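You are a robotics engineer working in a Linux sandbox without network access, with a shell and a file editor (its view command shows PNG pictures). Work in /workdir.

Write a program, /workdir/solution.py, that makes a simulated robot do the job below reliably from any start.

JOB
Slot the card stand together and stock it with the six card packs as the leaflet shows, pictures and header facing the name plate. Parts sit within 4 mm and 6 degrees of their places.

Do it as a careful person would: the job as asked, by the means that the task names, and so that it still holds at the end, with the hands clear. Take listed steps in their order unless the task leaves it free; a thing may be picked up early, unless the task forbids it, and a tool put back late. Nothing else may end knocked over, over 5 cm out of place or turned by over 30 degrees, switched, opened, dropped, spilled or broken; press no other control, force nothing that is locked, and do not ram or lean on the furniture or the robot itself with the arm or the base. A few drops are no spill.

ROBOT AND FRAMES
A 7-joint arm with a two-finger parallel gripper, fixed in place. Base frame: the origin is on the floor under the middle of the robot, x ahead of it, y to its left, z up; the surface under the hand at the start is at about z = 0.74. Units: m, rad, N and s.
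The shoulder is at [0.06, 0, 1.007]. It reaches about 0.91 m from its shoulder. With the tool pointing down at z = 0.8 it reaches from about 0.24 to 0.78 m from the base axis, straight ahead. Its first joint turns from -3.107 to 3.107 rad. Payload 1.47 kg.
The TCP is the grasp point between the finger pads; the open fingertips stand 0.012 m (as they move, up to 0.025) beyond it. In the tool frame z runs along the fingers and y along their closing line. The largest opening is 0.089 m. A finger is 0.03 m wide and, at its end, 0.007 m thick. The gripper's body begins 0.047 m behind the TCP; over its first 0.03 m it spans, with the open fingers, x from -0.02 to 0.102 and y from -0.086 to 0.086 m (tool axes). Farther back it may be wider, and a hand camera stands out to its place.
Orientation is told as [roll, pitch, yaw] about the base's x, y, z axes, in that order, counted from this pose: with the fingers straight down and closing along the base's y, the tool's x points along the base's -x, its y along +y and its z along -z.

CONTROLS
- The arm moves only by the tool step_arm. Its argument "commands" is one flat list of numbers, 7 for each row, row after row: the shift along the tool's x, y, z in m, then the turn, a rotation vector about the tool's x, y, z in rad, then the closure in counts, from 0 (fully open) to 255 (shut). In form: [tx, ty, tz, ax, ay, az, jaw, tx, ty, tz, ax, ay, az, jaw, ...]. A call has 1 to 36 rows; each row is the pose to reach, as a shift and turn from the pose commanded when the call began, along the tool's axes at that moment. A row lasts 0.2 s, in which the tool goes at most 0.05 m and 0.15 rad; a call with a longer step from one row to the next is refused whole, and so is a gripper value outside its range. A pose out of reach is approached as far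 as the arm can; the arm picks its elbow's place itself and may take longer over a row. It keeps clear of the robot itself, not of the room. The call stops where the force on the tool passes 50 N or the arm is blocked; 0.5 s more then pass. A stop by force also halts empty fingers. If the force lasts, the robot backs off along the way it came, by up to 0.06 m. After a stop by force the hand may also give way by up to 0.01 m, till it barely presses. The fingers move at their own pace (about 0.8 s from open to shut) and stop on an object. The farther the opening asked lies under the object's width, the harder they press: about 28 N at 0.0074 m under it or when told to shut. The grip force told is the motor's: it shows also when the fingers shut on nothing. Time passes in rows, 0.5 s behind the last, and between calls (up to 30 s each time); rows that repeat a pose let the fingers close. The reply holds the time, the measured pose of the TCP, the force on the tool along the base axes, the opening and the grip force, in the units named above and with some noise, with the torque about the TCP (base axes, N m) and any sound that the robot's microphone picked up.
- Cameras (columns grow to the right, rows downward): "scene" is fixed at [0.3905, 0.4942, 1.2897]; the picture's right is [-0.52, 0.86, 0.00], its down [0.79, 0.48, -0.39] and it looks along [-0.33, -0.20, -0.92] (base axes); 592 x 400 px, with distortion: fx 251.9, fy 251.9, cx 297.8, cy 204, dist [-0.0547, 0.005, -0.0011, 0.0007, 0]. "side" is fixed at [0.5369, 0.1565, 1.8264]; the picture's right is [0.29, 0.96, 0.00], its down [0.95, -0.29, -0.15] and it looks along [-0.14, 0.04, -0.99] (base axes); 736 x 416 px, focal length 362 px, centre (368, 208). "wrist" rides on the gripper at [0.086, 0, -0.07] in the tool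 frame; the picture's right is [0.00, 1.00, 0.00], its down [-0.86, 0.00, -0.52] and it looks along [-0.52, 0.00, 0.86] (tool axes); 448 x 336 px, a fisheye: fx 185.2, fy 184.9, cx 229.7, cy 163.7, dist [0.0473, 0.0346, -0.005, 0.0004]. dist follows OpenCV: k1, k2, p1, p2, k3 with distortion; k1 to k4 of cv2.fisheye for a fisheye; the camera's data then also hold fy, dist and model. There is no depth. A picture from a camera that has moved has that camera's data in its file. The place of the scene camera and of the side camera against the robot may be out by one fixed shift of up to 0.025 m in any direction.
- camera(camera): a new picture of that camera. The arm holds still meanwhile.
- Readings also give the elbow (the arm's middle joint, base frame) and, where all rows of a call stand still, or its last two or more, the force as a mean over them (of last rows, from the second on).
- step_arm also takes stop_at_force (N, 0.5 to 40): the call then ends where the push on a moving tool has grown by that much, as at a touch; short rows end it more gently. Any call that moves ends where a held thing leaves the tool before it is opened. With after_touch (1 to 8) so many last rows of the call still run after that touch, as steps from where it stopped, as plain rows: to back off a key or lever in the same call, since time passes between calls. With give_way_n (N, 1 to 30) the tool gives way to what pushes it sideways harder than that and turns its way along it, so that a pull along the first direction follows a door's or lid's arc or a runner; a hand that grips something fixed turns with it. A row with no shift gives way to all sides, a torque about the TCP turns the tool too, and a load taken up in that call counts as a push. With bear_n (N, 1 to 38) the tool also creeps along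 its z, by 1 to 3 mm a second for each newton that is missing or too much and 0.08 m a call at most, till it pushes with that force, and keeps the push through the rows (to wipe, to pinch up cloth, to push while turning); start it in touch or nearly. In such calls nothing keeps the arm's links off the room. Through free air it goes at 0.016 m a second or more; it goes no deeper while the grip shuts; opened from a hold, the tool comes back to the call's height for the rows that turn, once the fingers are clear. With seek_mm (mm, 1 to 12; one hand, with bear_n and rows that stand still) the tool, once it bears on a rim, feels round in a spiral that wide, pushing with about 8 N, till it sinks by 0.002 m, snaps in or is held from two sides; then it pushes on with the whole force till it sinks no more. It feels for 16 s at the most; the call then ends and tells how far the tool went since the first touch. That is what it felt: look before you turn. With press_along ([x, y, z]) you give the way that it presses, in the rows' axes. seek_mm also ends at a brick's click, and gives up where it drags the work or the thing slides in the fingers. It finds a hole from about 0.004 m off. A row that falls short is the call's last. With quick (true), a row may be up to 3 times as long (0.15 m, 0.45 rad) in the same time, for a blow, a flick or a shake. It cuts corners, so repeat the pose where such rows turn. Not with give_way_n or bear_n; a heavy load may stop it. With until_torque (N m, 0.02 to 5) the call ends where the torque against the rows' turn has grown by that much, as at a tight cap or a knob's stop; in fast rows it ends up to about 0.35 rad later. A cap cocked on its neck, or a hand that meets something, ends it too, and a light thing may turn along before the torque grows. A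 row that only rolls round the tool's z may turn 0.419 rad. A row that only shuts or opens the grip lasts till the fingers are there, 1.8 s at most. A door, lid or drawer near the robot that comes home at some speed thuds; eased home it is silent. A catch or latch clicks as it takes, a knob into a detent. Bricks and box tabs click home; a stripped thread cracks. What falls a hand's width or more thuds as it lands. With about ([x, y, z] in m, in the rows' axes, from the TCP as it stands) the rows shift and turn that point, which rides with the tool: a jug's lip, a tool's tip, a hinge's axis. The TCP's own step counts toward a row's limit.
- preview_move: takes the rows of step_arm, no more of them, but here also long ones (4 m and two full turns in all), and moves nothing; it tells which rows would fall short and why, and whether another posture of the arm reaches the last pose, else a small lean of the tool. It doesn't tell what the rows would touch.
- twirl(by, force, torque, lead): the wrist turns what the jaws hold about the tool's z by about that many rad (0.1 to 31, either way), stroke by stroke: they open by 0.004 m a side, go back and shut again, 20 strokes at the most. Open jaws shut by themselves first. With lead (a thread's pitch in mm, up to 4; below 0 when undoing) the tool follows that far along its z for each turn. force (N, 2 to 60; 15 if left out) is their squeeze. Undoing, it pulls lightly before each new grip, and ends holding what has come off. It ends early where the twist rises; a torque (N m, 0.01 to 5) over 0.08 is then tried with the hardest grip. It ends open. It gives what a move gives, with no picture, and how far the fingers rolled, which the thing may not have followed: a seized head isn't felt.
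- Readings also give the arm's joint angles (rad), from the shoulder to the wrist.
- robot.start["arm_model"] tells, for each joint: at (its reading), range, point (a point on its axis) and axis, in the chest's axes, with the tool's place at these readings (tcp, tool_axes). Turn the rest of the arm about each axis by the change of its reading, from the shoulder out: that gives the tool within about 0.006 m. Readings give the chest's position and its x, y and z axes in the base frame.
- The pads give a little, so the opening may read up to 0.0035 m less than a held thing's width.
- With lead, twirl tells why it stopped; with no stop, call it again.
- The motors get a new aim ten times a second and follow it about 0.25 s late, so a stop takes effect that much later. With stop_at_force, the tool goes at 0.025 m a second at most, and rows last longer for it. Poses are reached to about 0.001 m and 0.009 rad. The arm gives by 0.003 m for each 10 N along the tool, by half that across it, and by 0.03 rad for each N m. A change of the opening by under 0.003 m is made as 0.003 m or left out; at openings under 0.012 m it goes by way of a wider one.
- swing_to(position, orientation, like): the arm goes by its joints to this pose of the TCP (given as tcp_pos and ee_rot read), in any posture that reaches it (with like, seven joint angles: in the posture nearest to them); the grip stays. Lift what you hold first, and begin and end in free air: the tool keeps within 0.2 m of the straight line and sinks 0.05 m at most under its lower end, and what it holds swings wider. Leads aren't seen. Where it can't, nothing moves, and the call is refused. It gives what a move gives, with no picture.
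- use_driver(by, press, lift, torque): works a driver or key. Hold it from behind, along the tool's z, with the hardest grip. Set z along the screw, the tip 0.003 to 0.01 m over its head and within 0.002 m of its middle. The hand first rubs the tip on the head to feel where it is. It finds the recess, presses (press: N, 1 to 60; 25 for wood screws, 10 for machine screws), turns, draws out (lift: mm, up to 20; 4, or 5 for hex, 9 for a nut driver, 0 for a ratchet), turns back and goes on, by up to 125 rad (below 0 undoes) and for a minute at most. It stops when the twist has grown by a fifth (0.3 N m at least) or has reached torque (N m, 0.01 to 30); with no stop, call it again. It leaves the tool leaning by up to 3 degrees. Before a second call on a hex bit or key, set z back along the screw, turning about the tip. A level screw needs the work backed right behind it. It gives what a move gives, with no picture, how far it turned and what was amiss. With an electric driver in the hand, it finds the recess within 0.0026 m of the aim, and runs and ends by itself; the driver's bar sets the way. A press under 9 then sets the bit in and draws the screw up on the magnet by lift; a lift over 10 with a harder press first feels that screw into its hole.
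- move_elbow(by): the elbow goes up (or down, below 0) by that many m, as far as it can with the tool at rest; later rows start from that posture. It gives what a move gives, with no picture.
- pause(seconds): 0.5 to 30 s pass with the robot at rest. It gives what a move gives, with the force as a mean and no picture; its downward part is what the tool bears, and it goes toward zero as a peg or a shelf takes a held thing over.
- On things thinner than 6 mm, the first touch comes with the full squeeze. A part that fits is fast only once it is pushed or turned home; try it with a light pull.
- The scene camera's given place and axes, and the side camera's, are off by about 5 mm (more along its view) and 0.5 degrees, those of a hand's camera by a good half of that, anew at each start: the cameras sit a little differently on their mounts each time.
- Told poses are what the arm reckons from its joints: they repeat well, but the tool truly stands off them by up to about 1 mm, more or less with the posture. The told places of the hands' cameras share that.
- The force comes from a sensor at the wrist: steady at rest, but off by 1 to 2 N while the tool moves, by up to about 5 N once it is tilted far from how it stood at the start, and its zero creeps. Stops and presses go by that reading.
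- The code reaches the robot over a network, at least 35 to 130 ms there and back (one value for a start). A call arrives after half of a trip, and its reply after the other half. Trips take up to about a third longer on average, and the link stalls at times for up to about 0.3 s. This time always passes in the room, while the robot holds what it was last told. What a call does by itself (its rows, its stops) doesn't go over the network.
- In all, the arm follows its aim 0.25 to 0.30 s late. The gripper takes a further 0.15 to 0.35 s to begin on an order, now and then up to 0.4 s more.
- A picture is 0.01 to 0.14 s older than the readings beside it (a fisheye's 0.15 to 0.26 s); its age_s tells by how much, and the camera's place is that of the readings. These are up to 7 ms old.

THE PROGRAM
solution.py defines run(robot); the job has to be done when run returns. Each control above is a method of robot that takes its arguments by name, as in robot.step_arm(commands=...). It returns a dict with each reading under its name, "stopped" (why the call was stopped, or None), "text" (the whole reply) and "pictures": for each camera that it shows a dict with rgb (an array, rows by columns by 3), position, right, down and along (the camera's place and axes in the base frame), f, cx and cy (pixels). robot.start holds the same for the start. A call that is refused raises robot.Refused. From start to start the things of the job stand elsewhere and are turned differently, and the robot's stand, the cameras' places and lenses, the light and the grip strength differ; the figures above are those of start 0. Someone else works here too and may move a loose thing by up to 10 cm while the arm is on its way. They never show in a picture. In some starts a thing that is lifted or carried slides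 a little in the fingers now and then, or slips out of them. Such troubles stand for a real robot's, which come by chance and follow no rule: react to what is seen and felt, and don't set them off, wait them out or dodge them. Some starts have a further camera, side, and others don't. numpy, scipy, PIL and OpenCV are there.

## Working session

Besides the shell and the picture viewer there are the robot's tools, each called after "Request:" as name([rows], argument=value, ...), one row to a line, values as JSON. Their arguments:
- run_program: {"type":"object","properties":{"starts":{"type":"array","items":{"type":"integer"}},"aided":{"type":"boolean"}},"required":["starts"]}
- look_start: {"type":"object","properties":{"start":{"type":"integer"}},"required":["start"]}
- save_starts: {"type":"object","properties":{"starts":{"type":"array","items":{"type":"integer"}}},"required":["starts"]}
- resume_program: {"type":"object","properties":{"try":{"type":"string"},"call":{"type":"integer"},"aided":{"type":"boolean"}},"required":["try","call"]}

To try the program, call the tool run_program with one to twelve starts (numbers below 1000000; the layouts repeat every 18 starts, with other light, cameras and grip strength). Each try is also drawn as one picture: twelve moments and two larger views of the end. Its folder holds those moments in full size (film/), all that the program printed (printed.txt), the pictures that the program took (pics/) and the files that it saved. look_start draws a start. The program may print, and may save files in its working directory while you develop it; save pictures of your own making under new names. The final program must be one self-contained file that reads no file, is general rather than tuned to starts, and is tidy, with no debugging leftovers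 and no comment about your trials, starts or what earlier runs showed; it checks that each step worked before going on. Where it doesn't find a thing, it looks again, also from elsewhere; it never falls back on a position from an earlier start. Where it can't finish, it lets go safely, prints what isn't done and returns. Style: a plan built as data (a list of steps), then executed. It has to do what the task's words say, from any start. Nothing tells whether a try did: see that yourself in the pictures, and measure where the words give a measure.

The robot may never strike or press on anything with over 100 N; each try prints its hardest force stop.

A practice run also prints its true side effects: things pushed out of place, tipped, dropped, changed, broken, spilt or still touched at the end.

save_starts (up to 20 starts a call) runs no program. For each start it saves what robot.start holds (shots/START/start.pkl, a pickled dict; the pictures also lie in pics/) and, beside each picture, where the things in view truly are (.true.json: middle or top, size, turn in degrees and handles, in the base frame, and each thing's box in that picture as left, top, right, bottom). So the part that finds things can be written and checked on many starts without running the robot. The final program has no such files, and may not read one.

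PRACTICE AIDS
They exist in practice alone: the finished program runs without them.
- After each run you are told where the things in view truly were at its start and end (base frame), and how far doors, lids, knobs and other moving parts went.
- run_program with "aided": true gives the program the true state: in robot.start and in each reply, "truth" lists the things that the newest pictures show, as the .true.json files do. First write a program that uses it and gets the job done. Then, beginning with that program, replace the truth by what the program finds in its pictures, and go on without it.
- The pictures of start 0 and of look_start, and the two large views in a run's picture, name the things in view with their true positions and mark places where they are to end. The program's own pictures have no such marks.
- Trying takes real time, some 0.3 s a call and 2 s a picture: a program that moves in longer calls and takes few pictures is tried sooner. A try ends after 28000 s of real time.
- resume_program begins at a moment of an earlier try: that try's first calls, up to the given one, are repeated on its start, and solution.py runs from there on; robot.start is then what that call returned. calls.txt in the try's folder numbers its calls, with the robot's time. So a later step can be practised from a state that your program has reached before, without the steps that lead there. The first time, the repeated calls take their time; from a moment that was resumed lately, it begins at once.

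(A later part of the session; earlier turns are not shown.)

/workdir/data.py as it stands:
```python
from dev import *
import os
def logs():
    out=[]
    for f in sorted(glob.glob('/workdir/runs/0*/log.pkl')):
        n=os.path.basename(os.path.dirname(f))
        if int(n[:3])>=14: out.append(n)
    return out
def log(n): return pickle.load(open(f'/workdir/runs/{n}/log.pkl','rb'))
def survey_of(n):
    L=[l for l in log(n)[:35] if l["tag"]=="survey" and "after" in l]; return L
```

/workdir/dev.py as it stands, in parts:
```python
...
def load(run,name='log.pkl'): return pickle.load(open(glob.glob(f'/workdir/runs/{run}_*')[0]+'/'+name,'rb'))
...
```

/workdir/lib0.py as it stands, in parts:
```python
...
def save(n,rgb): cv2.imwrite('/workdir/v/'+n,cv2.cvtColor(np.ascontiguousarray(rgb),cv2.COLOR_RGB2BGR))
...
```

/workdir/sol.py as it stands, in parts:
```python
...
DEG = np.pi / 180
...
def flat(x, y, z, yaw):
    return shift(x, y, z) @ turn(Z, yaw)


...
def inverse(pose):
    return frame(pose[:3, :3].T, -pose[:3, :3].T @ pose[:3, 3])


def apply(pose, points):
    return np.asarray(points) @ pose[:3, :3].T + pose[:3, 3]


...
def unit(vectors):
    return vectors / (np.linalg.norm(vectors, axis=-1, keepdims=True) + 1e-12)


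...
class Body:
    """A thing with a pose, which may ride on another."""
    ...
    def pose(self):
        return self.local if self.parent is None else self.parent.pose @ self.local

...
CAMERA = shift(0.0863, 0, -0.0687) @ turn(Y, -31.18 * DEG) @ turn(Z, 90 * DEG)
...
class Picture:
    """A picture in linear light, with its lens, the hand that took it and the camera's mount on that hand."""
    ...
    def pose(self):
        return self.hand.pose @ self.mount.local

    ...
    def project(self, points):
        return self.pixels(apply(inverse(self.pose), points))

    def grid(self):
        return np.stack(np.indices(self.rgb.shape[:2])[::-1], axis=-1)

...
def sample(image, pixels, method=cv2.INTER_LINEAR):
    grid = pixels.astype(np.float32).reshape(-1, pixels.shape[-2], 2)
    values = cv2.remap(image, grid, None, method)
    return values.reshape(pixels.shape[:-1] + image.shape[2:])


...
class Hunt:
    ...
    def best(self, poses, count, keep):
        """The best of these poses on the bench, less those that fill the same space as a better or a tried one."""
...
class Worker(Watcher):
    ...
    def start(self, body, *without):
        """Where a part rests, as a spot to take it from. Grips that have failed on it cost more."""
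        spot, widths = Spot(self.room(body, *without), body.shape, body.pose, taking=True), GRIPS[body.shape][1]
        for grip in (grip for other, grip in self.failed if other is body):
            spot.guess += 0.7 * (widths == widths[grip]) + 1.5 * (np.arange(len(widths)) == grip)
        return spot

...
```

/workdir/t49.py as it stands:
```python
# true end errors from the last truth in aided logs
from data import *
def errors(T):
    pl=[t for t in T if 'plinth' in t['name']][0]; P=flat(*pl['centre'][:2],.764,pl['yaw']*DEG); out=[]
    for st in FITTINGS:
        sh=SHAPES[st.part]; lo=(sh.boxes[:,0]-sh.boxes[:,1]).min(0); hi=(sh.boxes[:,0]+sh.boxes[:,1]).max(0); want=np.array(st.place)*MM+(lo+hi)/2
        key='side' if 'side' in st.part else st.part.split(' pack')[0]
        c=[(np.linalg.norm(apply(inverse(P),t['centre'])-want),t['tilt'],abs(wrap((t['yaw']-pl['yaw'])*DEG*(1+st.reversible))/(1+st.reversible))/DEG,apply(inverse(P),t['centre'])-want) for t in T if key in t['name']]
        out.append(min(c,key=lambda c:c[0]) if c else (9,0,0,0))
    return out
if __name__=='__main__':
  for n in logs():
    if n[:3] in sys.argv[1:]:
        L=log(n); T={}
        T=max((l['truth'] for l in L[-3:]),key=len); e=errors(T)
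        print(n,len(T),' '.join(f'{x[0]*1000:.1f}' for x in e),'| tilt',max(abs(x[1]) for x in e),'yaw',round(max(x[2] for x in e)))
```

```bash
cd /workdir; ls runs/042_start110 runs/042_start110/film; cat runs/042_start110/printed.txt; head -5 runs/042_start110/calls.txt; cat > t72.py <<'EOF'
from t49 import *
ENDS = {
110: "530 276 755 -45|473 333 825 -45|588 219 825 -45|493 238 786 135|518 264 803 135|543 288 837 135|567 313 897 -45|505 251 796 -45|536 219 813 -45|474 281 813 -45|555 300 864 135|499 306 847 -45|561 244 847 -45|531 276 830 135|524 331 881 -45|586 270 881 -45",
111: "460 206 755 -45|404 264 825 -45|518 149 825 -45|423 169 786 135|448 194 803 135|473 219 837 -45|498 243 897 -45|486 231 864 -45|406 214 813 -45|467 152 813 -45|436 183 796 135|491 175 847 -45|430 237 847 -45|460 207 830 -45|454 262 881 -45|516 201 881 -45",
112: "495 265 755 56|449 199 825 55|541 333 825 55|538 236 786 56|509 256 803 -124|480 276 837 -124|451 295 897 56|523 246 796 56|549 282 813 55|500 211 813 56|466 286 864 -124|470 230 847 56|519 302 847 55|494 266 830 -124|442 250 881 56|490 322 881 56",
113: "395 319 755 -155|469 353 825 -155|322 285 825 -155|374 366 786 -155|388 334 803 25|403 303 837 25|418 271 897 -155|410 286 864 25|341 333 813 -155|420 370 813 -156|396 318 830 25|356 301 847 -156|435 337 847 -155|381 350 796 25|449 305 881 -155|371 269 881 -155",
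114: "391 175 755 149|460 133 825 149|321 217 825 149|418 220 786 -31|400 190 803 -31|382 160 837 -31|364 130 897 149|408 205 796 -31|372 227 813 149|446 182 813 149|372 145 864 149|428 153 847 149|353 198 847 149|390 175 830 -31|336 169 881 149|410 124 881 149",
115: "486 253 755 -41|426 307 825 -41|547 199 825 -41|452 214 786 -42|475 240 803 139|498 267 837 139|521 293 897 -41|464 227 796 -41|496 197 813 -42|431 255 813 -41|510 280 864 -41|453 281 847 -41|519 224 847 -41|486 254 830 -41|477 308 881 -41|542 250 881 -41",
116: "448 146 755 78|431 67 825 78|465 225 825 78|499 135 786 -102|465 142 803 78|431 149 837 -102|397 157 897 78|414 153 864 78|492 180 813 78|473 95 813 78|482 139 796 -102|458 188 847 78|440 104 847 78|447 146 830 78|404 111 881 78|424 196 881 78",
117: "486 257 755 54|438 192 825 54|534 323 825 54|528 226 786 -126|499 247 803 -126|471 268 837 -126|443 288 897 54|457 278 864 54|488 201 813 54|541 271 813 54|485 257 830 54|512 292 847 54|460 222 847 54|513 237 796 -127|432 243 881 54|484 313 881 54",
118: "438 243 755 -129|489 305 825 -129|386 180 825 -129|397 276 786 51|424 254 803 -129|452 231 837 -129|479 209 897 -129|466 220 864 -129|382 232 813 -130|439 298 813 -130|438 242 830 51|410 210 847 -129|465 277 847 -129|411 264 796 51|492 254 881 -130|437 188 881 -129",
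119: "493 207 755 -138|554 260 825 -139|433 153 825 -139|459 246 786 -138|482 219 803 -138|505 193 837 42|528 167 897 -138|517 180 864 41|502 263 813 -139|438 205 813 -138|471 233 796 42|461 178 847 -138|526 236 847 -139|494 206 830 -138|484 151 881 -139|549 209 881 -138",
}
NAMES="plinth,side,side,low rail,tall rail,tall rail,header,shelf,strawberry,strawberry,shelf,sunflower,sunflower,shelf,rose,rose".split(',')
def show(ENDS):
  for s,t in ENDS.items():
    T=[dict(name=n,centre=np.array(v[:3])/1000,yaw=v[3],tilt=0) for n,r in zip(NAMES,t.split('|')) for v in [list(map(float,r.split()))]]
    e=errors(T); print(s,' '.join(f'{x[0]*1000:.1f}' for x in e),'| max',f'{max(x[0] for x in e)*1000:.1f}','yaw',round(max(x[2] for x in e)))
if __name__=='__main__': show(ENDS)
EOF
python3 t72.py
```

```text
runs/042_start110:
calls.txt
film
film.png
pics
printed.txt
solution.py

runs/042_start110/film:
00_0s.png
01_29s.png
02_97s.png
03_139s.png
04_181s.png
05_263s.png
06_335s.png
07_464s.png
08_579s.png
09_723s.png
10_993s.png
11_1101s.png
The stand is built and stocked.
1 2.0 s step_arm
2 2.1 s camera
3 8.0 s step_arm
4 8.1 s camera
5 11.7 s step_arm
110 0.9 0.7 0.9 0.6 0.8 0.3 0.9 1.1 0.6 1.2 1.9 1.3 2.6 1.6 2.8 | max 2.8 yaw 0
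111 1.6 0.7 0.3 0.6 0.9 0.9 1.4 1.1 2.0 1.9 1.6 1.3 1.8 3.1 2.1 | max 3.1 yaw 0
112 1.6 0.6 0.7 1.0 1.3 0.8 1.5 1.5 1.3 0.6 2.7 1.5 2.2 0.7 2.3 | max 2.7 yaw 1
113 0.4 1.0 1.4 1.0 0.7 1.0 1.4 1.5 1.2 1.1 0.9 2.0 1.0 2.3 1.1 | max 2.3 yaw 1
114 0.8 0.1 0.3 0.3 0.3 0.3 1.1 1.1 1.1 1.2 2.6 1.1 2.4 1.7 1.1 | max 2.6 yaw 0
115 1.6 0.8 0.8 0.6 1.0 0.7 1.3 1.1 1.2 1.1 2.3 1.4 1.9 0.9 2.4 | max 2.4 yaw 1
116 0.7 0.7 0.5 0.5 0.7 0.4 0.6 1.1 0.6 1.6 2.2 1.2 1.6 2.7 1.1 | max 2.7 yaw 0
117 0.9 0.1 0.6 1.2 1.1 0.6 0.9 1.1 1.5 1.2 2.2 1.7 1.7 2.2 2.1 | max 2.2 yaw 1
118 1.3 0.8 0.4 0.5 1.1 1.0 1.4 1.1 1.2 0.5 1.8 1.5 1.6 1.8 2.4 | max 2.4 yaw 1
119 1.5 0.8 1.2 1.3 1.1 1.0 1.3 1.5 1.5 1.4 2.2 2.0 1.2 2.2 0.4 | max 2.2 yaw 1
```

View /workdir/runs/042_start110/film.png

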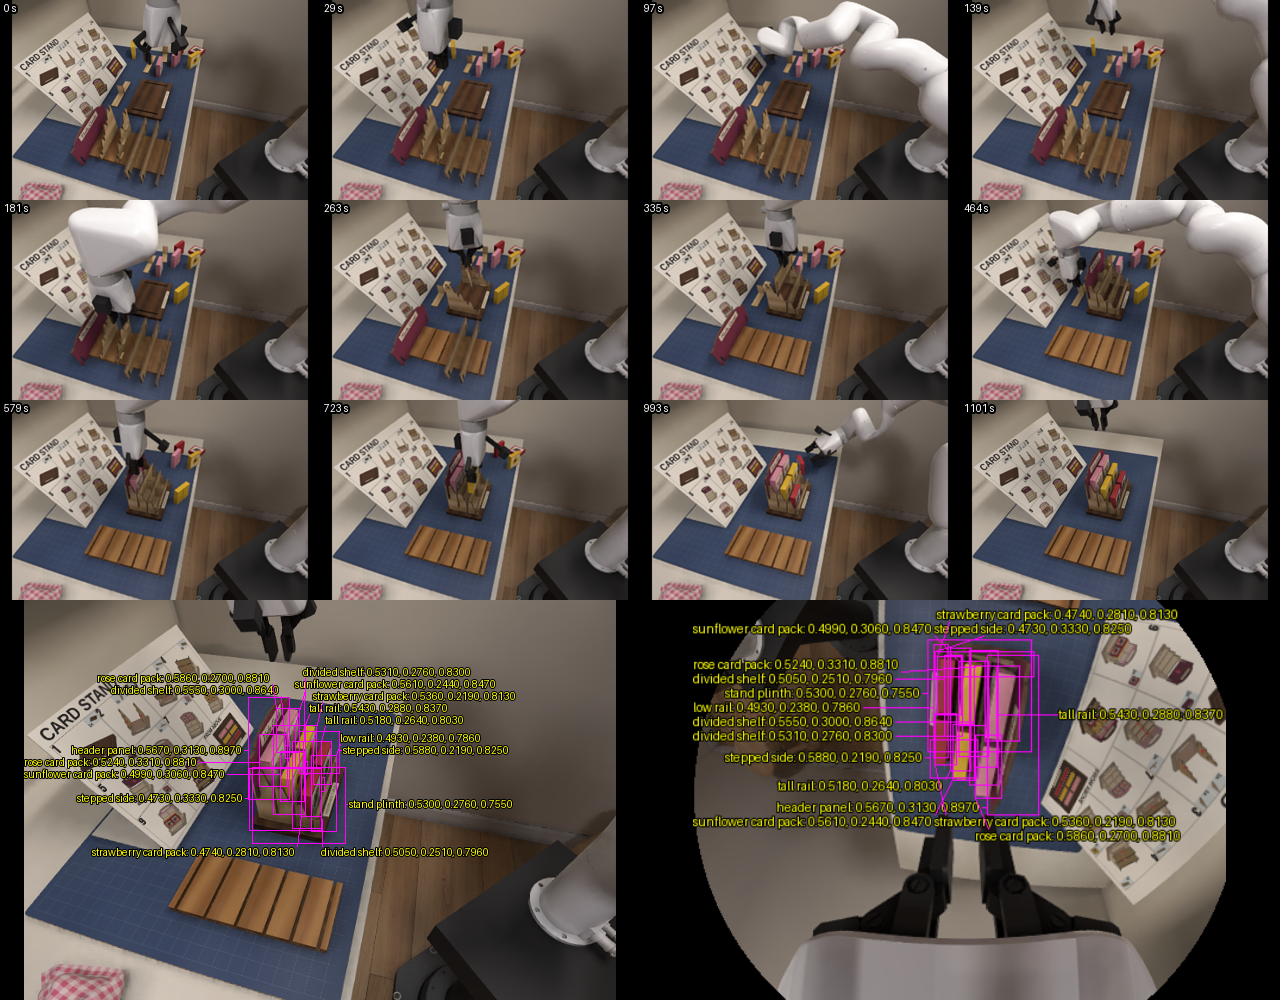

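```bash
cd /workdir && cat t51.py; ls runs/042_start110/pics | tail -6; awk '{ $1="";$2="";$3=""; print }' runs/042_start11*/calls.txt | sort | uniq -c | sort -rn | head -20; cat runs/042_start110/pics/$(ls runs/042_start110/pics | grep json | tail -1)
```

```text
# front views of the finished stand, rectified
from data import *
def front(n):
    L=log(n); best=None
    for l in L[-3:]:
        p=pic_m(l); pl=[b for b in bodies_of(l) if b.name=='plinth'][0].pose
        e=apply(inverse(pl),p.pose[:3,3])
        if best is None or e[1]<best[0]: best=(e[1],p,pl)
    _,p,pl=best; eye=p.pose[:3,3]; c=apply(pl,(0,0,.085)); z=unit(c-eye); x=unit(np.cross(z,Z)); y=np.cross(z,x)
    u,v=np.meshgrid(np.linspace(-.115,.115,380),np.linspace(-.1,.09,310)); im=sample(p.rgb,p.project(c+u[...,None]*x+v[...,None]*y),cv2.INTER_CUBIC)
    im=(np.clip(im/np.percentile(im,99.5),0,1)**.4*255).astype(np.uint8).copy(); cv2.putText(im,n,(5,20),0,.6,(0,255,255),2); return im
save('s.png',grid([front(n) for n in logs() if n[:3]==sys.argv[1]],5))
531_wrist.json
531_wrist.png
533_wrist.json
533_wrist.png
535_wrist.json
535_wrist.png
   2586    step_arm
    983    camera
    112    move_elbow
{"position": [0.4594, 0.3598, 1.1038], "right": [0.6129, 0.7862, -0.0794], "down": [0.6457, -0.4403, 0.6239], "along": [0.4554, -0.4337, -0.7776], "f": 185.2, "cx": 229.7, "cy": 163.7, "fy": 184.9, "dist": [0.0473, 0.0346, -0.005, 0.0004], "model": "fisheye", "age_s": 0.235}
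```

```bash
cd /workdir && cat > t73.py <<'EOF'
# rectified front views of the finished stand from the last pictures of unaided runs
import glob, json
from t72 import *
def front(d, end):
    v=list(map(float,end.split('|')[0].split())); pl=flat(v[0]/1000,v[1]/1000,.764,v[3]*DEG); best=None
    for f in sorted(glob.glob(d+'/pics/*_wrist.json'))[-3:]:
        j=json.load(open(f)); j['rgb']=cv2.imread(f[:-4]+'png')[...,::-1]
        p=Picture(j,Body('camera',None,CAMERA),0.004); e=apply(inverse(pl),p.pose[:3,3])
        if best is None or e[1]<best[0]: best=(e[1],p)
    p=best[1]; eye=p.pose[:3,3]; c=apply(pl,(0,0,.085)); z=unit(c-eye); x=unit(np.cross(z,Z)); y=np.cross(z,x)
    u,v=np.meshgrid(np.linspace(-.115,.115,380),np.linspace(-.11,.11,360)); im=sample(p.rgb,p.project(c+u[...,None]*x+v[...,None]*y),cv2.INTER_CUBIC)
    im=(np.clip(im/np.percentile(im,99.5),0,1)**.4*255).astype(np.uint8).copy(); cv2.putText(im,d[5:],(5,20),0,.6,(0,255,255),2); return im
def fronts(run,ENDS): save('s.png',grid([front(f'runs/{run}_start{s}',e) for s,e in ENDS.items()],4))
if __name__=='__main__': fronts('042',ENDS)
EOF
python3 t73.py && ls v/s.png; for d in runs/042_*; do echo $d $(grep -c camera $d/calls.txt); done
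```

```text
v/s.png
runs/042_start110 128
runs/042_start111 89
runs/042_start112 94
runs/042_start113 107
runs/042_start114 97
runs/042_start115 95
runs/042_start116 99
runs/042_start117 99
runs/042_start118 87
runs/042_start119 88
```

View /workdir/v/s.png

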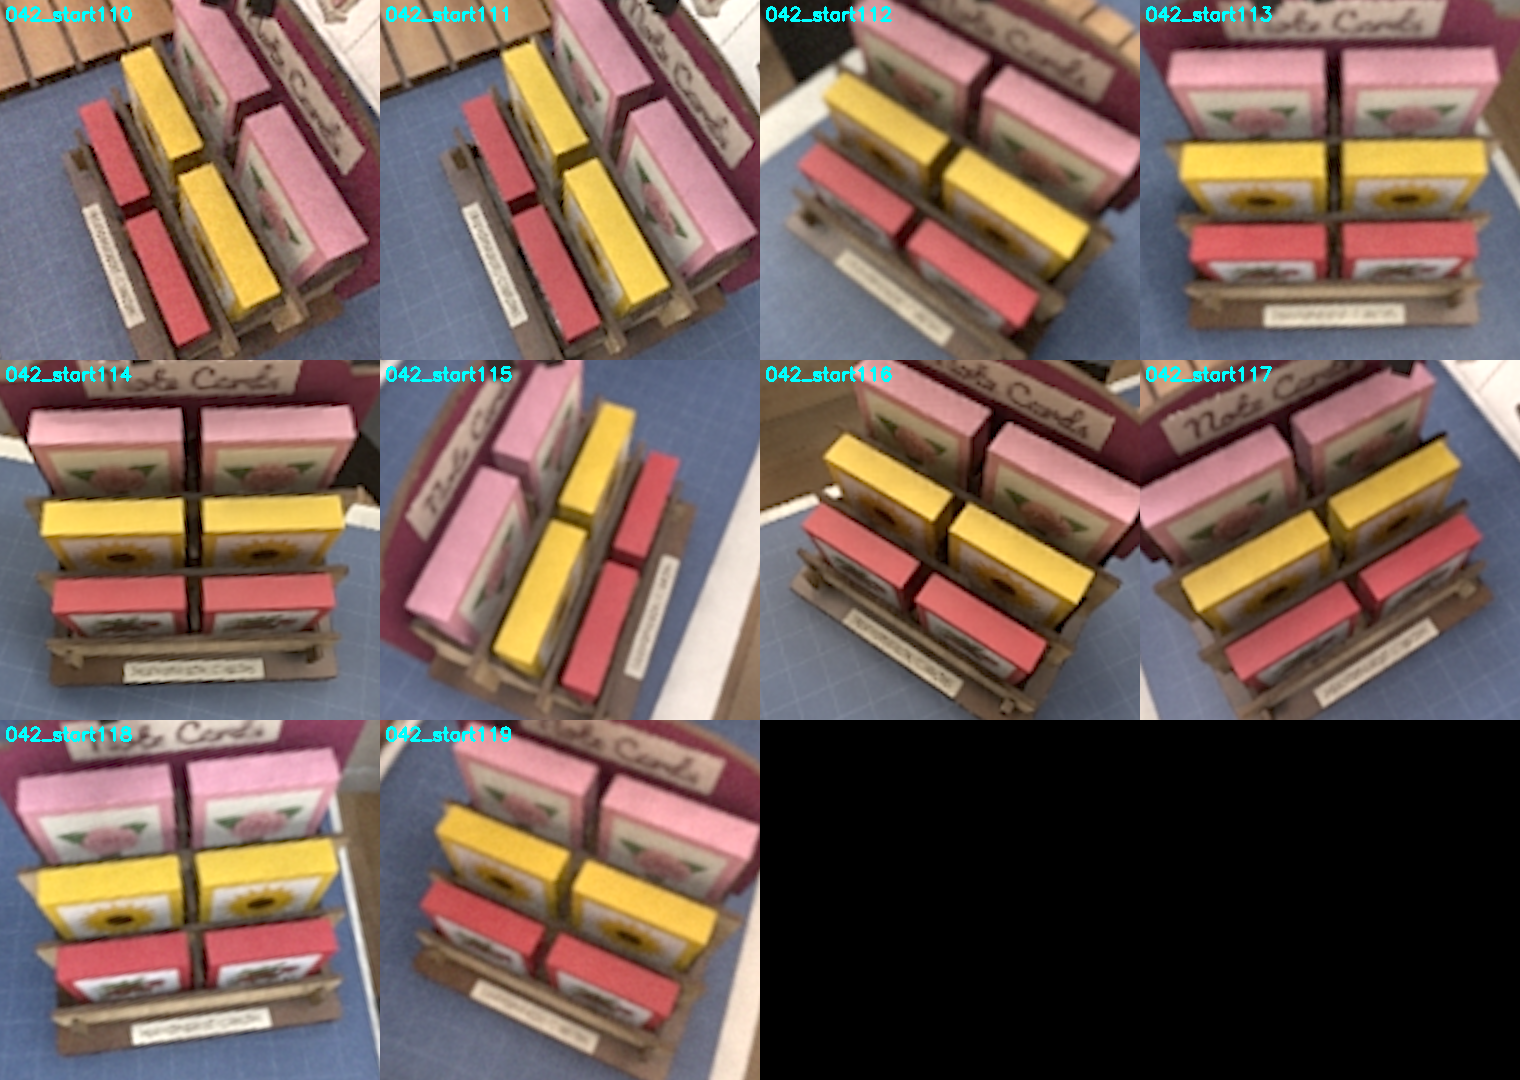

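```bash
cd /workdir && cat > t74.py <<'EOF'
# recovery episodes in unaided runs: runs of high pictures after the survey
import glob, json, sys, numpy as np
for d in sorted(glob.glob(f'runs/{sys.argv[1]}_*')):
    calls=[l.split() for l in open(d+'/calls.txt')]; cams=[c for c in calls if c[3]=='camera']
    fs=sorted(glob.glob(d+'/pics/*_wrist.json')); 
    fs=fs[-len(cams):]
    z=[json.load(open(f))['position'][2] for f in fs]
    idx=[int(c[0]) for c in cams]
    s=''.join('H' if h>1.0 else '.' for h in z)
    print(d[5:],len(fs),s)
    k=12
    while k<len(s)-4:
        if s[k:k+3]=='HHH' and idx[k+2]-idx[k]<=9:
            j=k
            while j<len(s) and s[j]=='H': j+=1
            print('    ',k,j-k,'call',idx[k],'t',cams[k][1],fs[k][-14:],np.round(z[k:j],2)); k=j
        else: k+=1
EOF
python3 t74.py 042
```

```text
042_start110 128 HHHHHHHHHHH..HHH......................H...HH..HHH..H....H.........HHH......HHH.......HH...HHH...............HHH..............HHH
     13 3 call 44 t 110.5 056_wrist.json [1.05 1.05 1.05]
     46 3 call 177 t 398.1 208_wrist.json [1.05 1.05 1.05]
     66 3 call 252 t 546.5 289_wrist.json [1.05 1.05 1.03]
     75 3 call 287 t 631.3 326_wrist.json [1.06 1.06 1.04]
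     90 3 call 346 t 758.1 388_wrist.json [1.03 1.03 1.01]
     108 3 call 419 t 933.7 465_wrist.json [1.05 1.05 1.05]
042_start111 89 HHHHHHHHHHH..................H...HH..H....H...............HHH..HHH..HH...HHH..........HHH
     58 3 call 214 t 457.8 250_wrist.json [1.05 1.05 1.03]
     63 3 call 234 t 503.7 271_wrist.json [1.06 1.06 1.04]
     73 3 call 273 t 586.9 313_wrist.json [1.05 1.05 1.03]
042_start112 94 HHHHHHHHHHH....................HHH..H...HH.HHH..H..............HHH..HHH.......HHH..........HHH
     31 3 call 114 t 257.2 138_wrist.json [1.04 1.04 1.04]
     43 3 call 156 t 339.9 185_wrist.json [1.02 1.02 1.02]
     63 3 call 228 t 476.4 262_wrist.json [1.06 1.06 1.04]
     68 3 call 247 t 516.5 283_wrist.json [1.06 1.06 1.04]
     78 3 call 284 t 585.0 322_wrist.json [1.03 1.03 1.01]
042_start113 107 HHHHHHHHHHH...................H...HH..H....H.........HHH..HHH..HH...HH...HHH................HHH.........HHH
     53 3 call 191 t 398.2 223_wrist.json [1.06 1.06 1.04]
     58 3 call 212 t 438.2 245_wrist.json [1.06 1.06 1.04]
     73 3 call 277 t 573.3 315_wrist.json [1.05 1.05 1.05]
     92 3 call 354 t 795.9 398_wrist.json [1.05 1.05 1.05]
042_start114 97 HHHHHHHHHHH......................H...HH.HHH..H....H...........HHH......HHH..HHH..HHH..........HHH
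     40 3 call 163 t 316.8 192_wrist.json [1.05 1.05 1.05]
     62 3 call 246 t 471.7 283_wrist.json [1.06 1.06 1.04]
     71 3 call 280 t 556.8 319_wrist.json [1.06 1.06 1.04]
     76 3 call 299 t 592.6 340_wrist.json [1.02 1.02 1.  ]
     81 3 call 318 t 627.6 360_wrist.json [1.03 1.03 1.01]
042_start115 95 HHHHHHHHHHH......................H...HH..H...HHH..H.........HHH..HHH..HH...HHH..............HHH
     45 3 call 168 t 359.3 198_wrist.json [1.02 1.02 1.02]
     60 3 call 225 t 475.0 260_wrist.json [1.05 1.05 1.03]
     65 3 call 245 t 512.5 281_wrist.json [1.06 1.06 1.04]
     75 3 call 285 t 597.2 324_wrist.json [1.05 1.05 1.03]
042_start116 99 HHHHHHHHHHH.....................H...HH..H....H.............HHH..HHH.......HHH...........HH...HH.HHH
     59 3 call 218 t 431.9 252_wrist.json [1.06 1.06 1.04]
     64 3 call 237 t 466.2 272_wrist.json [1.06 1.06 1.04]
     74 3 call 273 t 527.8 311_wrist.json [1.03 1.03 1.01]
042_start117 99 HHHHHHHHHHH..HHH......................H...HH..H..HHH......HHH.......HHH..HHH..HHH..HHH..........HHH
     13 3 call 39 t 105.3 049_wrist.json [1.05 1.05 1.05]
     49 3 call 177 t 390.8 205_wrist.json [1.11 1.11 1.11]
     58 3 call 213 t 462.6 244_wrist.json [1.05 1.05 1.05]
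     68 3 call 246 t 525.0 279_wrist.json [1.06 1.06 1.04]
     73 3 call 265 t 564.3 300_wrist.json [1.06 1.06 1.04]
     78 3 call 283 t 594.6 319_wrist.json [1.03 1.03 1.01]
     83 3 call 301 t 627.0 338_wrist.json [1.03 1.03 1.01]
042_start118 87 HHHHHHHHHHH......................H...HH..H..............HHH..HHH.......HHH..........HHH
     56 3 call 212 t 429.8 247_wrist.json [1.06 1.06 1.04]
     61 3 call 232 t 468.0 268_wrist.json [1.06 1.06 1.04]
     71 3 call 273 t 560.5 312_wrist.json [1.03 1.03 1.01]
042_start119 88 HHHHHHHHHHH..................H...HHH..H...HHH..H.........HHH..HHH..HHH..HH...........HHH
     42 3 call 158 t 326.7 185_wrist.json [1.05 1.05 1.05]
     57 3 call 215 t 450.7 248_wrist.json [1.03 1.03 1.01]
     62 3 call 234 t 484.2 268_wrist.json [1.06 1.06 1.04]
     67 3 call 255 t 530.5 290_wrist.json [1.03 1.03 1.01]
```

```bash
cd /workdir && cat > t75.py <<'EOF'
import glob, sys
from data import *
E=eval(sys.argv[2]); ims=[]
for s,k in E:
    d=f'runs/{sys.argv[1]}_start{s}'; calls=[l.split() for l in open(d+'/calls.txt')]; cams=[c for c in calls if c[3]=='camera']
    fs=sorted(glob.glob(d+'/pics/*_wrist.png'))[-len(cams):]
    for j in (k-2,k-1,k,k+1):
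        im=cv2.imread(fs[j])[...,::-1].astype(float); im=(np.clip(im/np.percentile(im,99),0,1)**.8*255).astype(np.uint8).copy()
        cv2.putText(im,f'{s} call {cams[j][0]} t {cams[j][1]}',(5,20),0,.6,(0,255,255),2); ims.append(im)
save('s.png',grid(ims,4))
EOF
python3 t75.py 042 "[(110,13),(110,46),(110,108),(112,31),(112,43)]"; cp v/s.png v/s1.png; python3 t75.py 042 "[(113,73),(113,92),(114,40),(115,45)]"; cp v/s.png v/s2.png;  python3 t75.py 042 "[(117,13),(117,49),(117,58),(119,42)]"; cp v/s.png v/s3.png
```

```text
(no output)
```

View /workdir/v/s1.png

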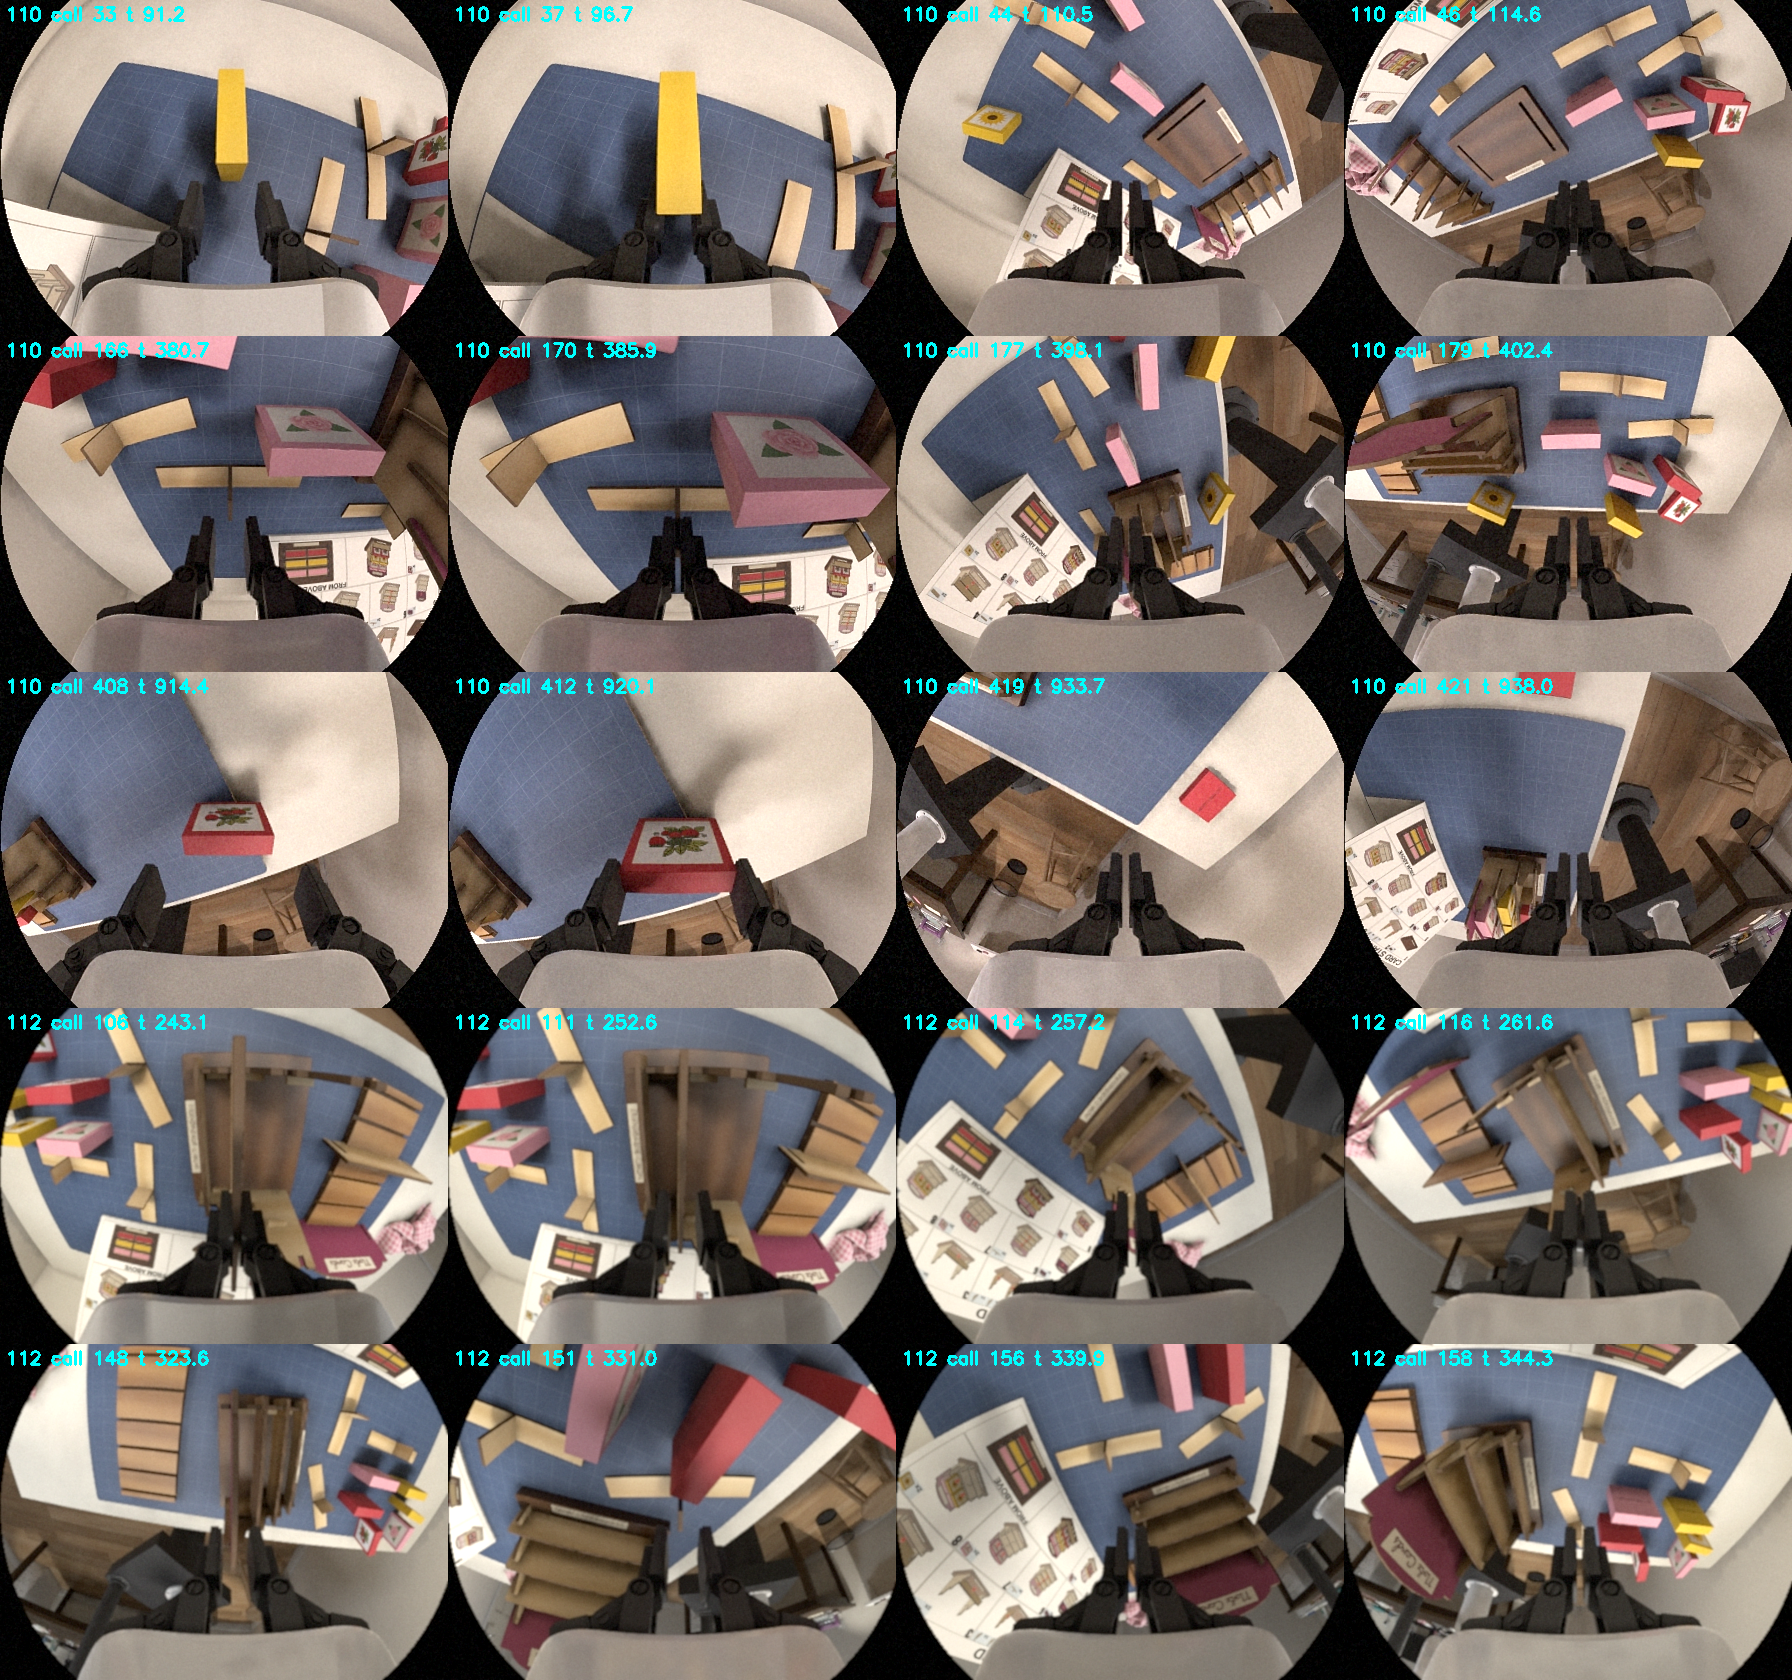

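View /workdir/v/s2.png

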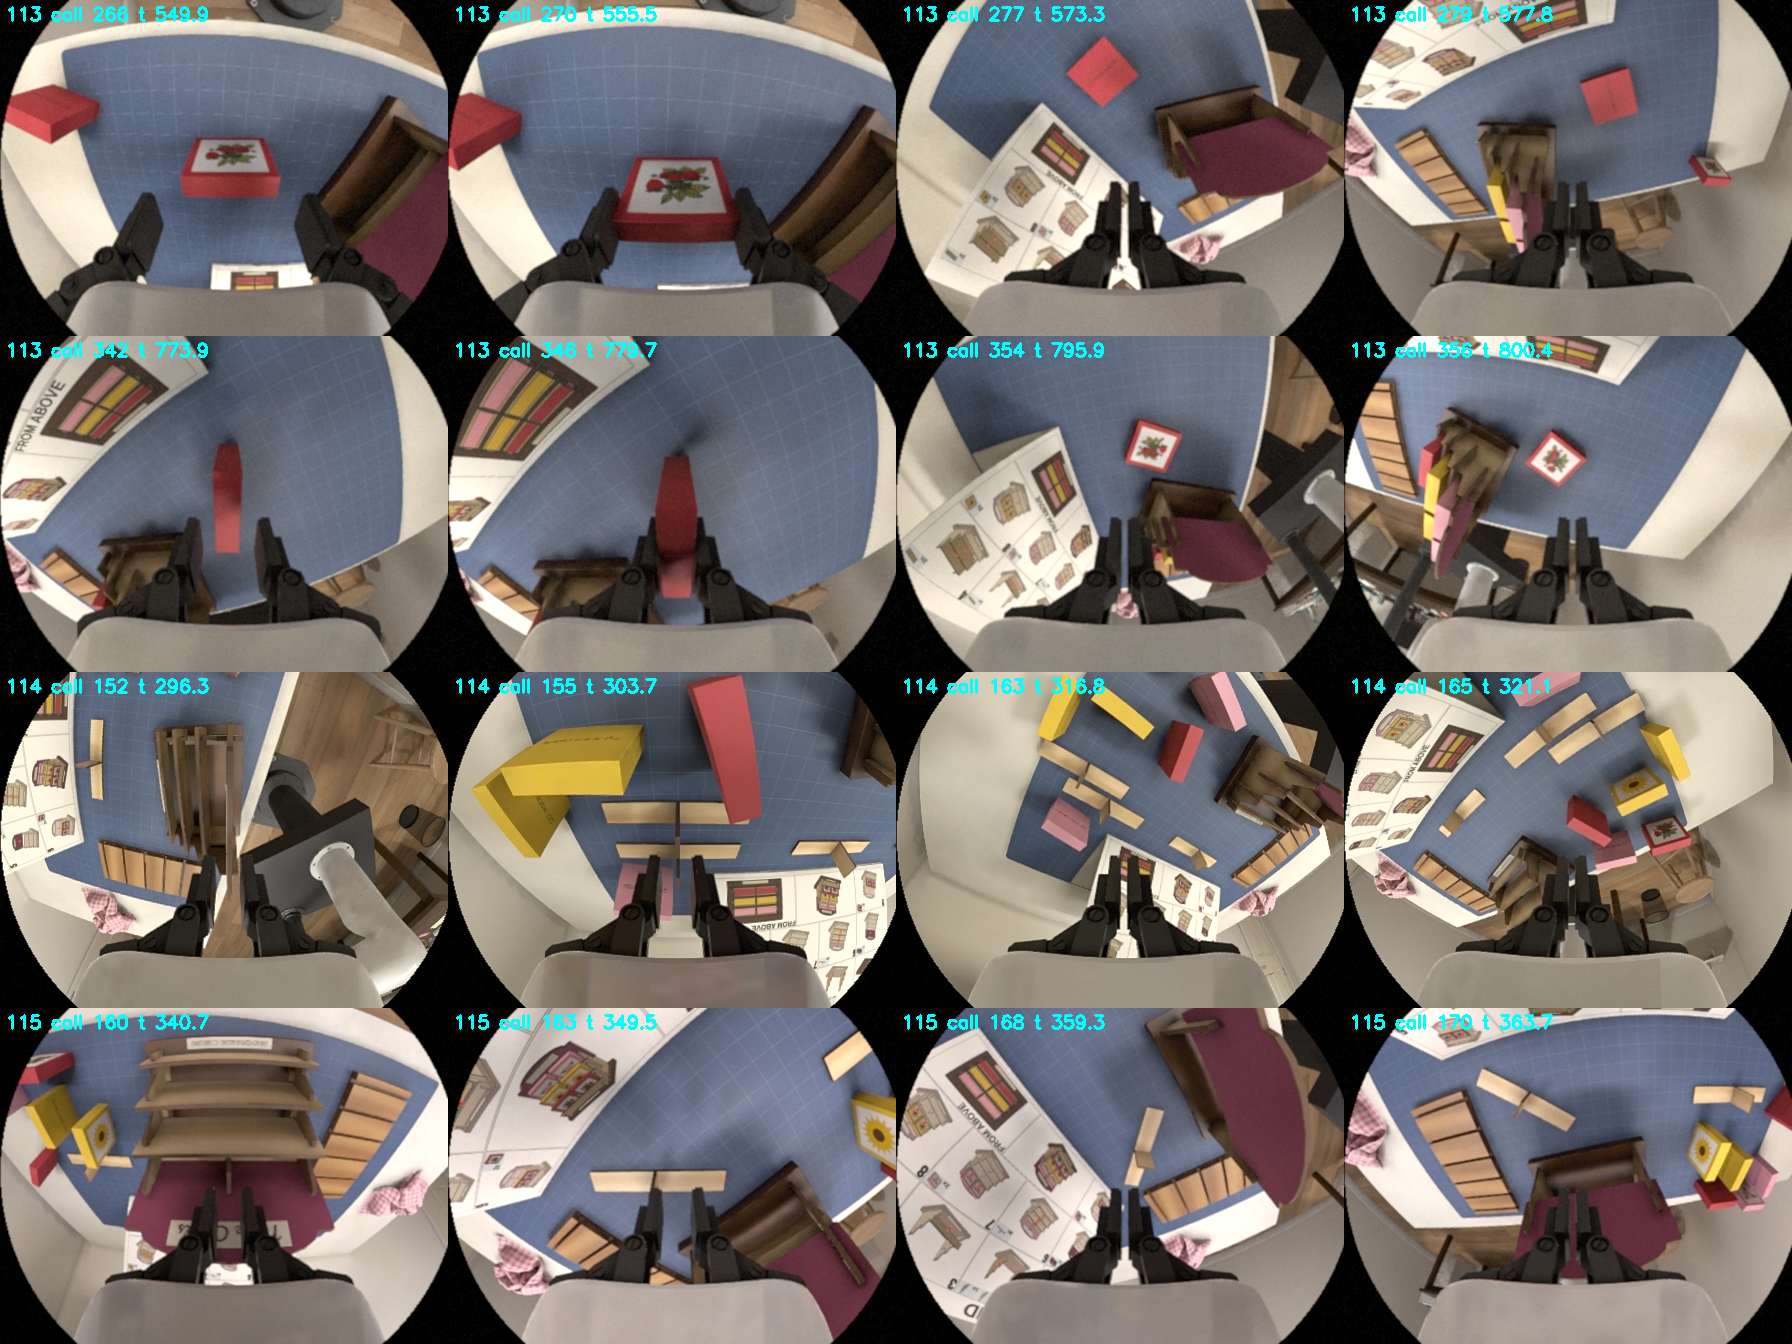

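View /workdir/v/s3.png

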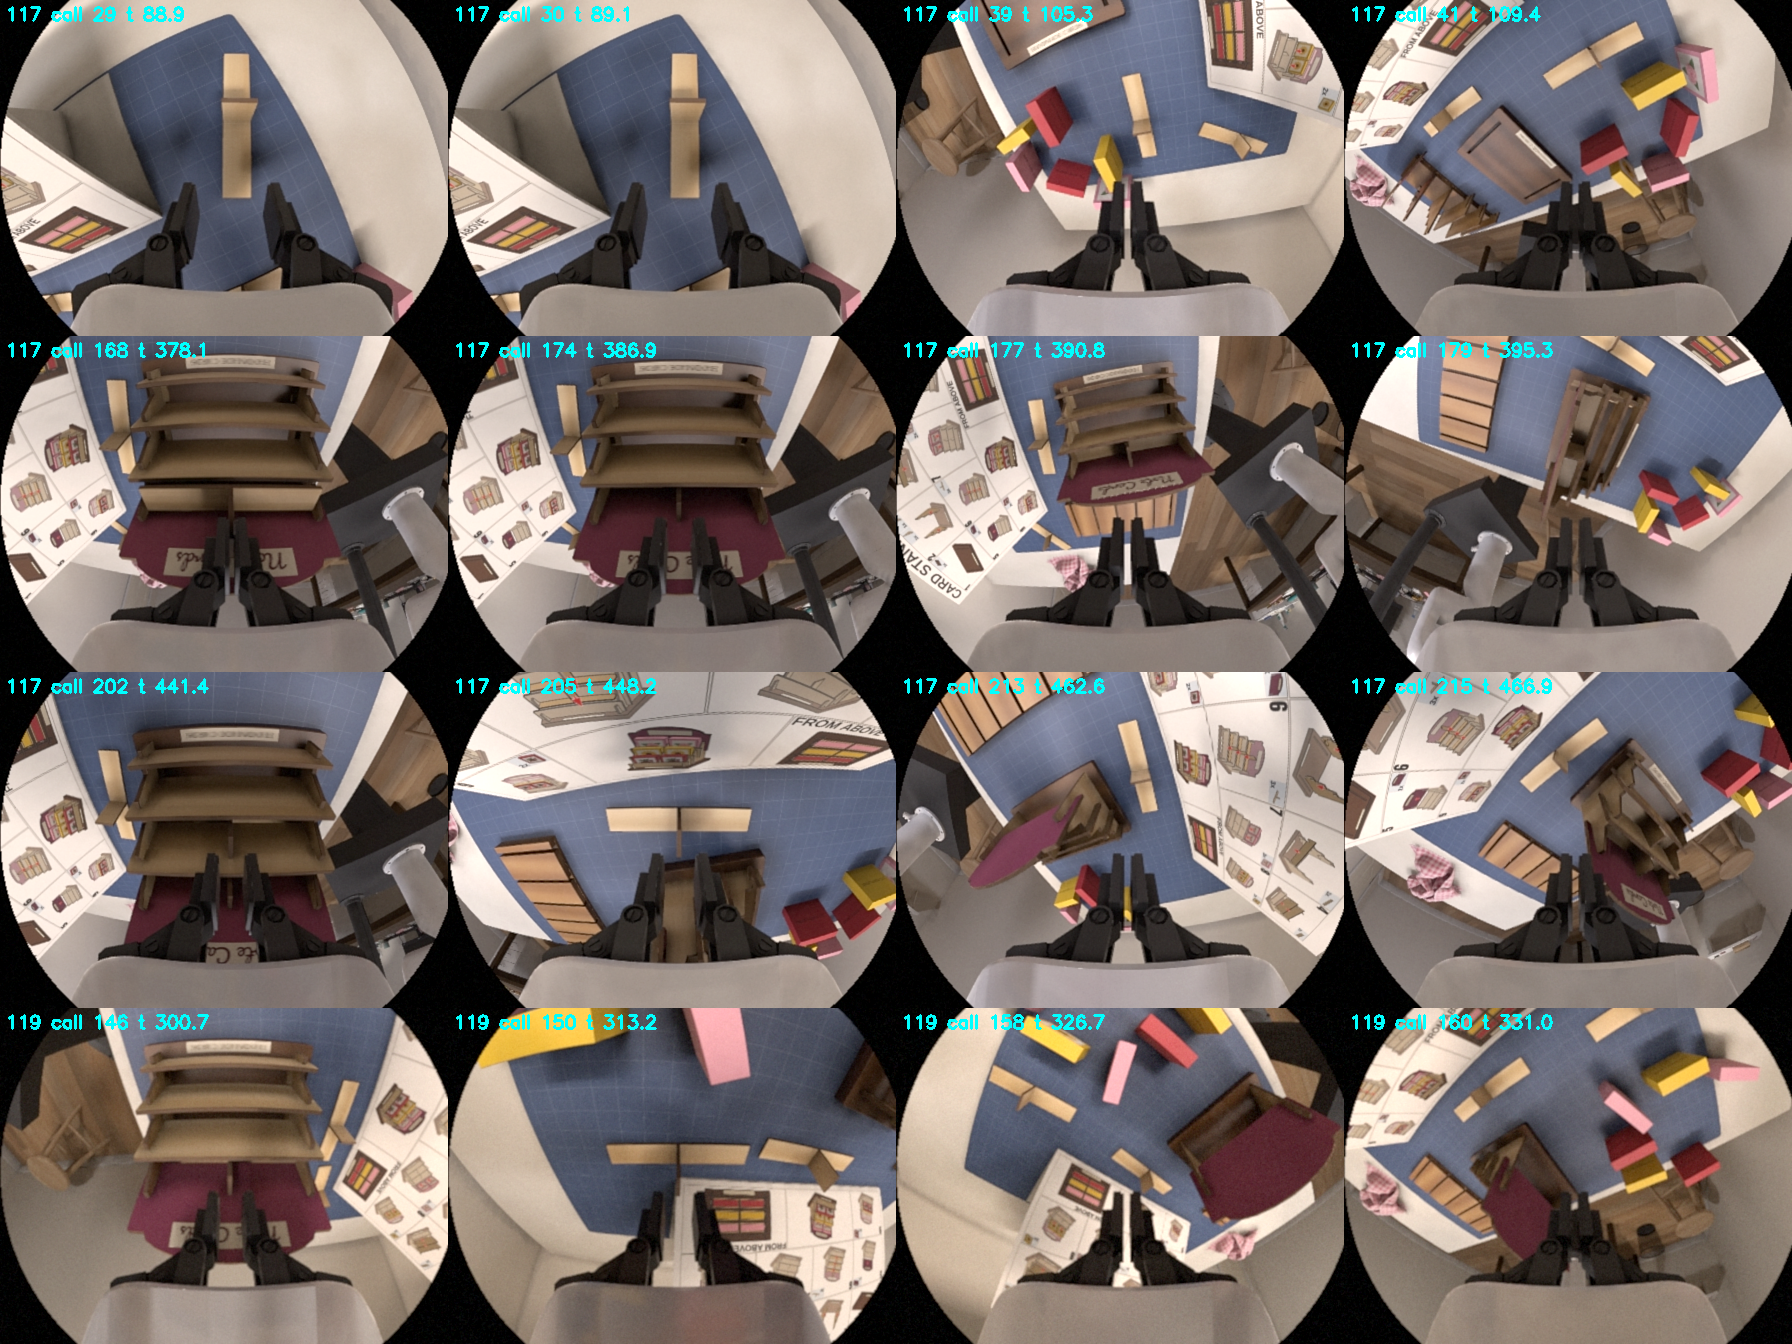

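```bash
cd /workdir && sed -n 155,163p runs/042_start114/calls.txt; sed -n 205,213p runs/042_start117/calls.txt; sed -n 28,39p runs/042_start117/calls.txt; sed -n 150,158p runs/042_start119/calls.txt; cat > solution.py <<'EOF'
def run(robot):
    print({k: robot.start.get(k) for k in ("t", "tcp_pos", "ft_force", "width", "grip_force", "stopped")})
    print(robot.start["text"][:600])
EOF
```

```text
155 303.7 s camera
156 305.1 s step_arm
157 306.9 s step_arm
158 308.3 s step_arm
159 309.7 s step_arm
160 312.5 s step_arm
161 313.9 s step_arm
162 316.7 s step_arm
163 316.8 s camera
205 448.2 s camera
206 449.6 s step_arm
207 451.4 s step_arm
208 452.8 s step_arm
209 454.2 s step_arm
210 456.9 s step_arm
211 458.7 s step_arm
212 462.5 s step_arm
213 462.6 s camera
28 88.9 s step_arm
29 88.9 s camera
30 89.1 s camera
31 90.4 s step_arm
32 92.2 s step_arm
33 93.6 s step_arm
34 95.0 s step_arm
35 97.6 s step_arm
36 99.2 s step_arm
37 104.1 s step_arm
38 105.2 s move_elbow
39 105.3 s camera
150 313.2 s camera
151 314.5 s step_arm
152 316.7 s step_arm
153 318.1 s step_arm
154 319.5 s step_arm
155 322.3 s step_arm
156 323.9 s step_arm
157 326.7 s step_arm
158 326.7 s camera
```

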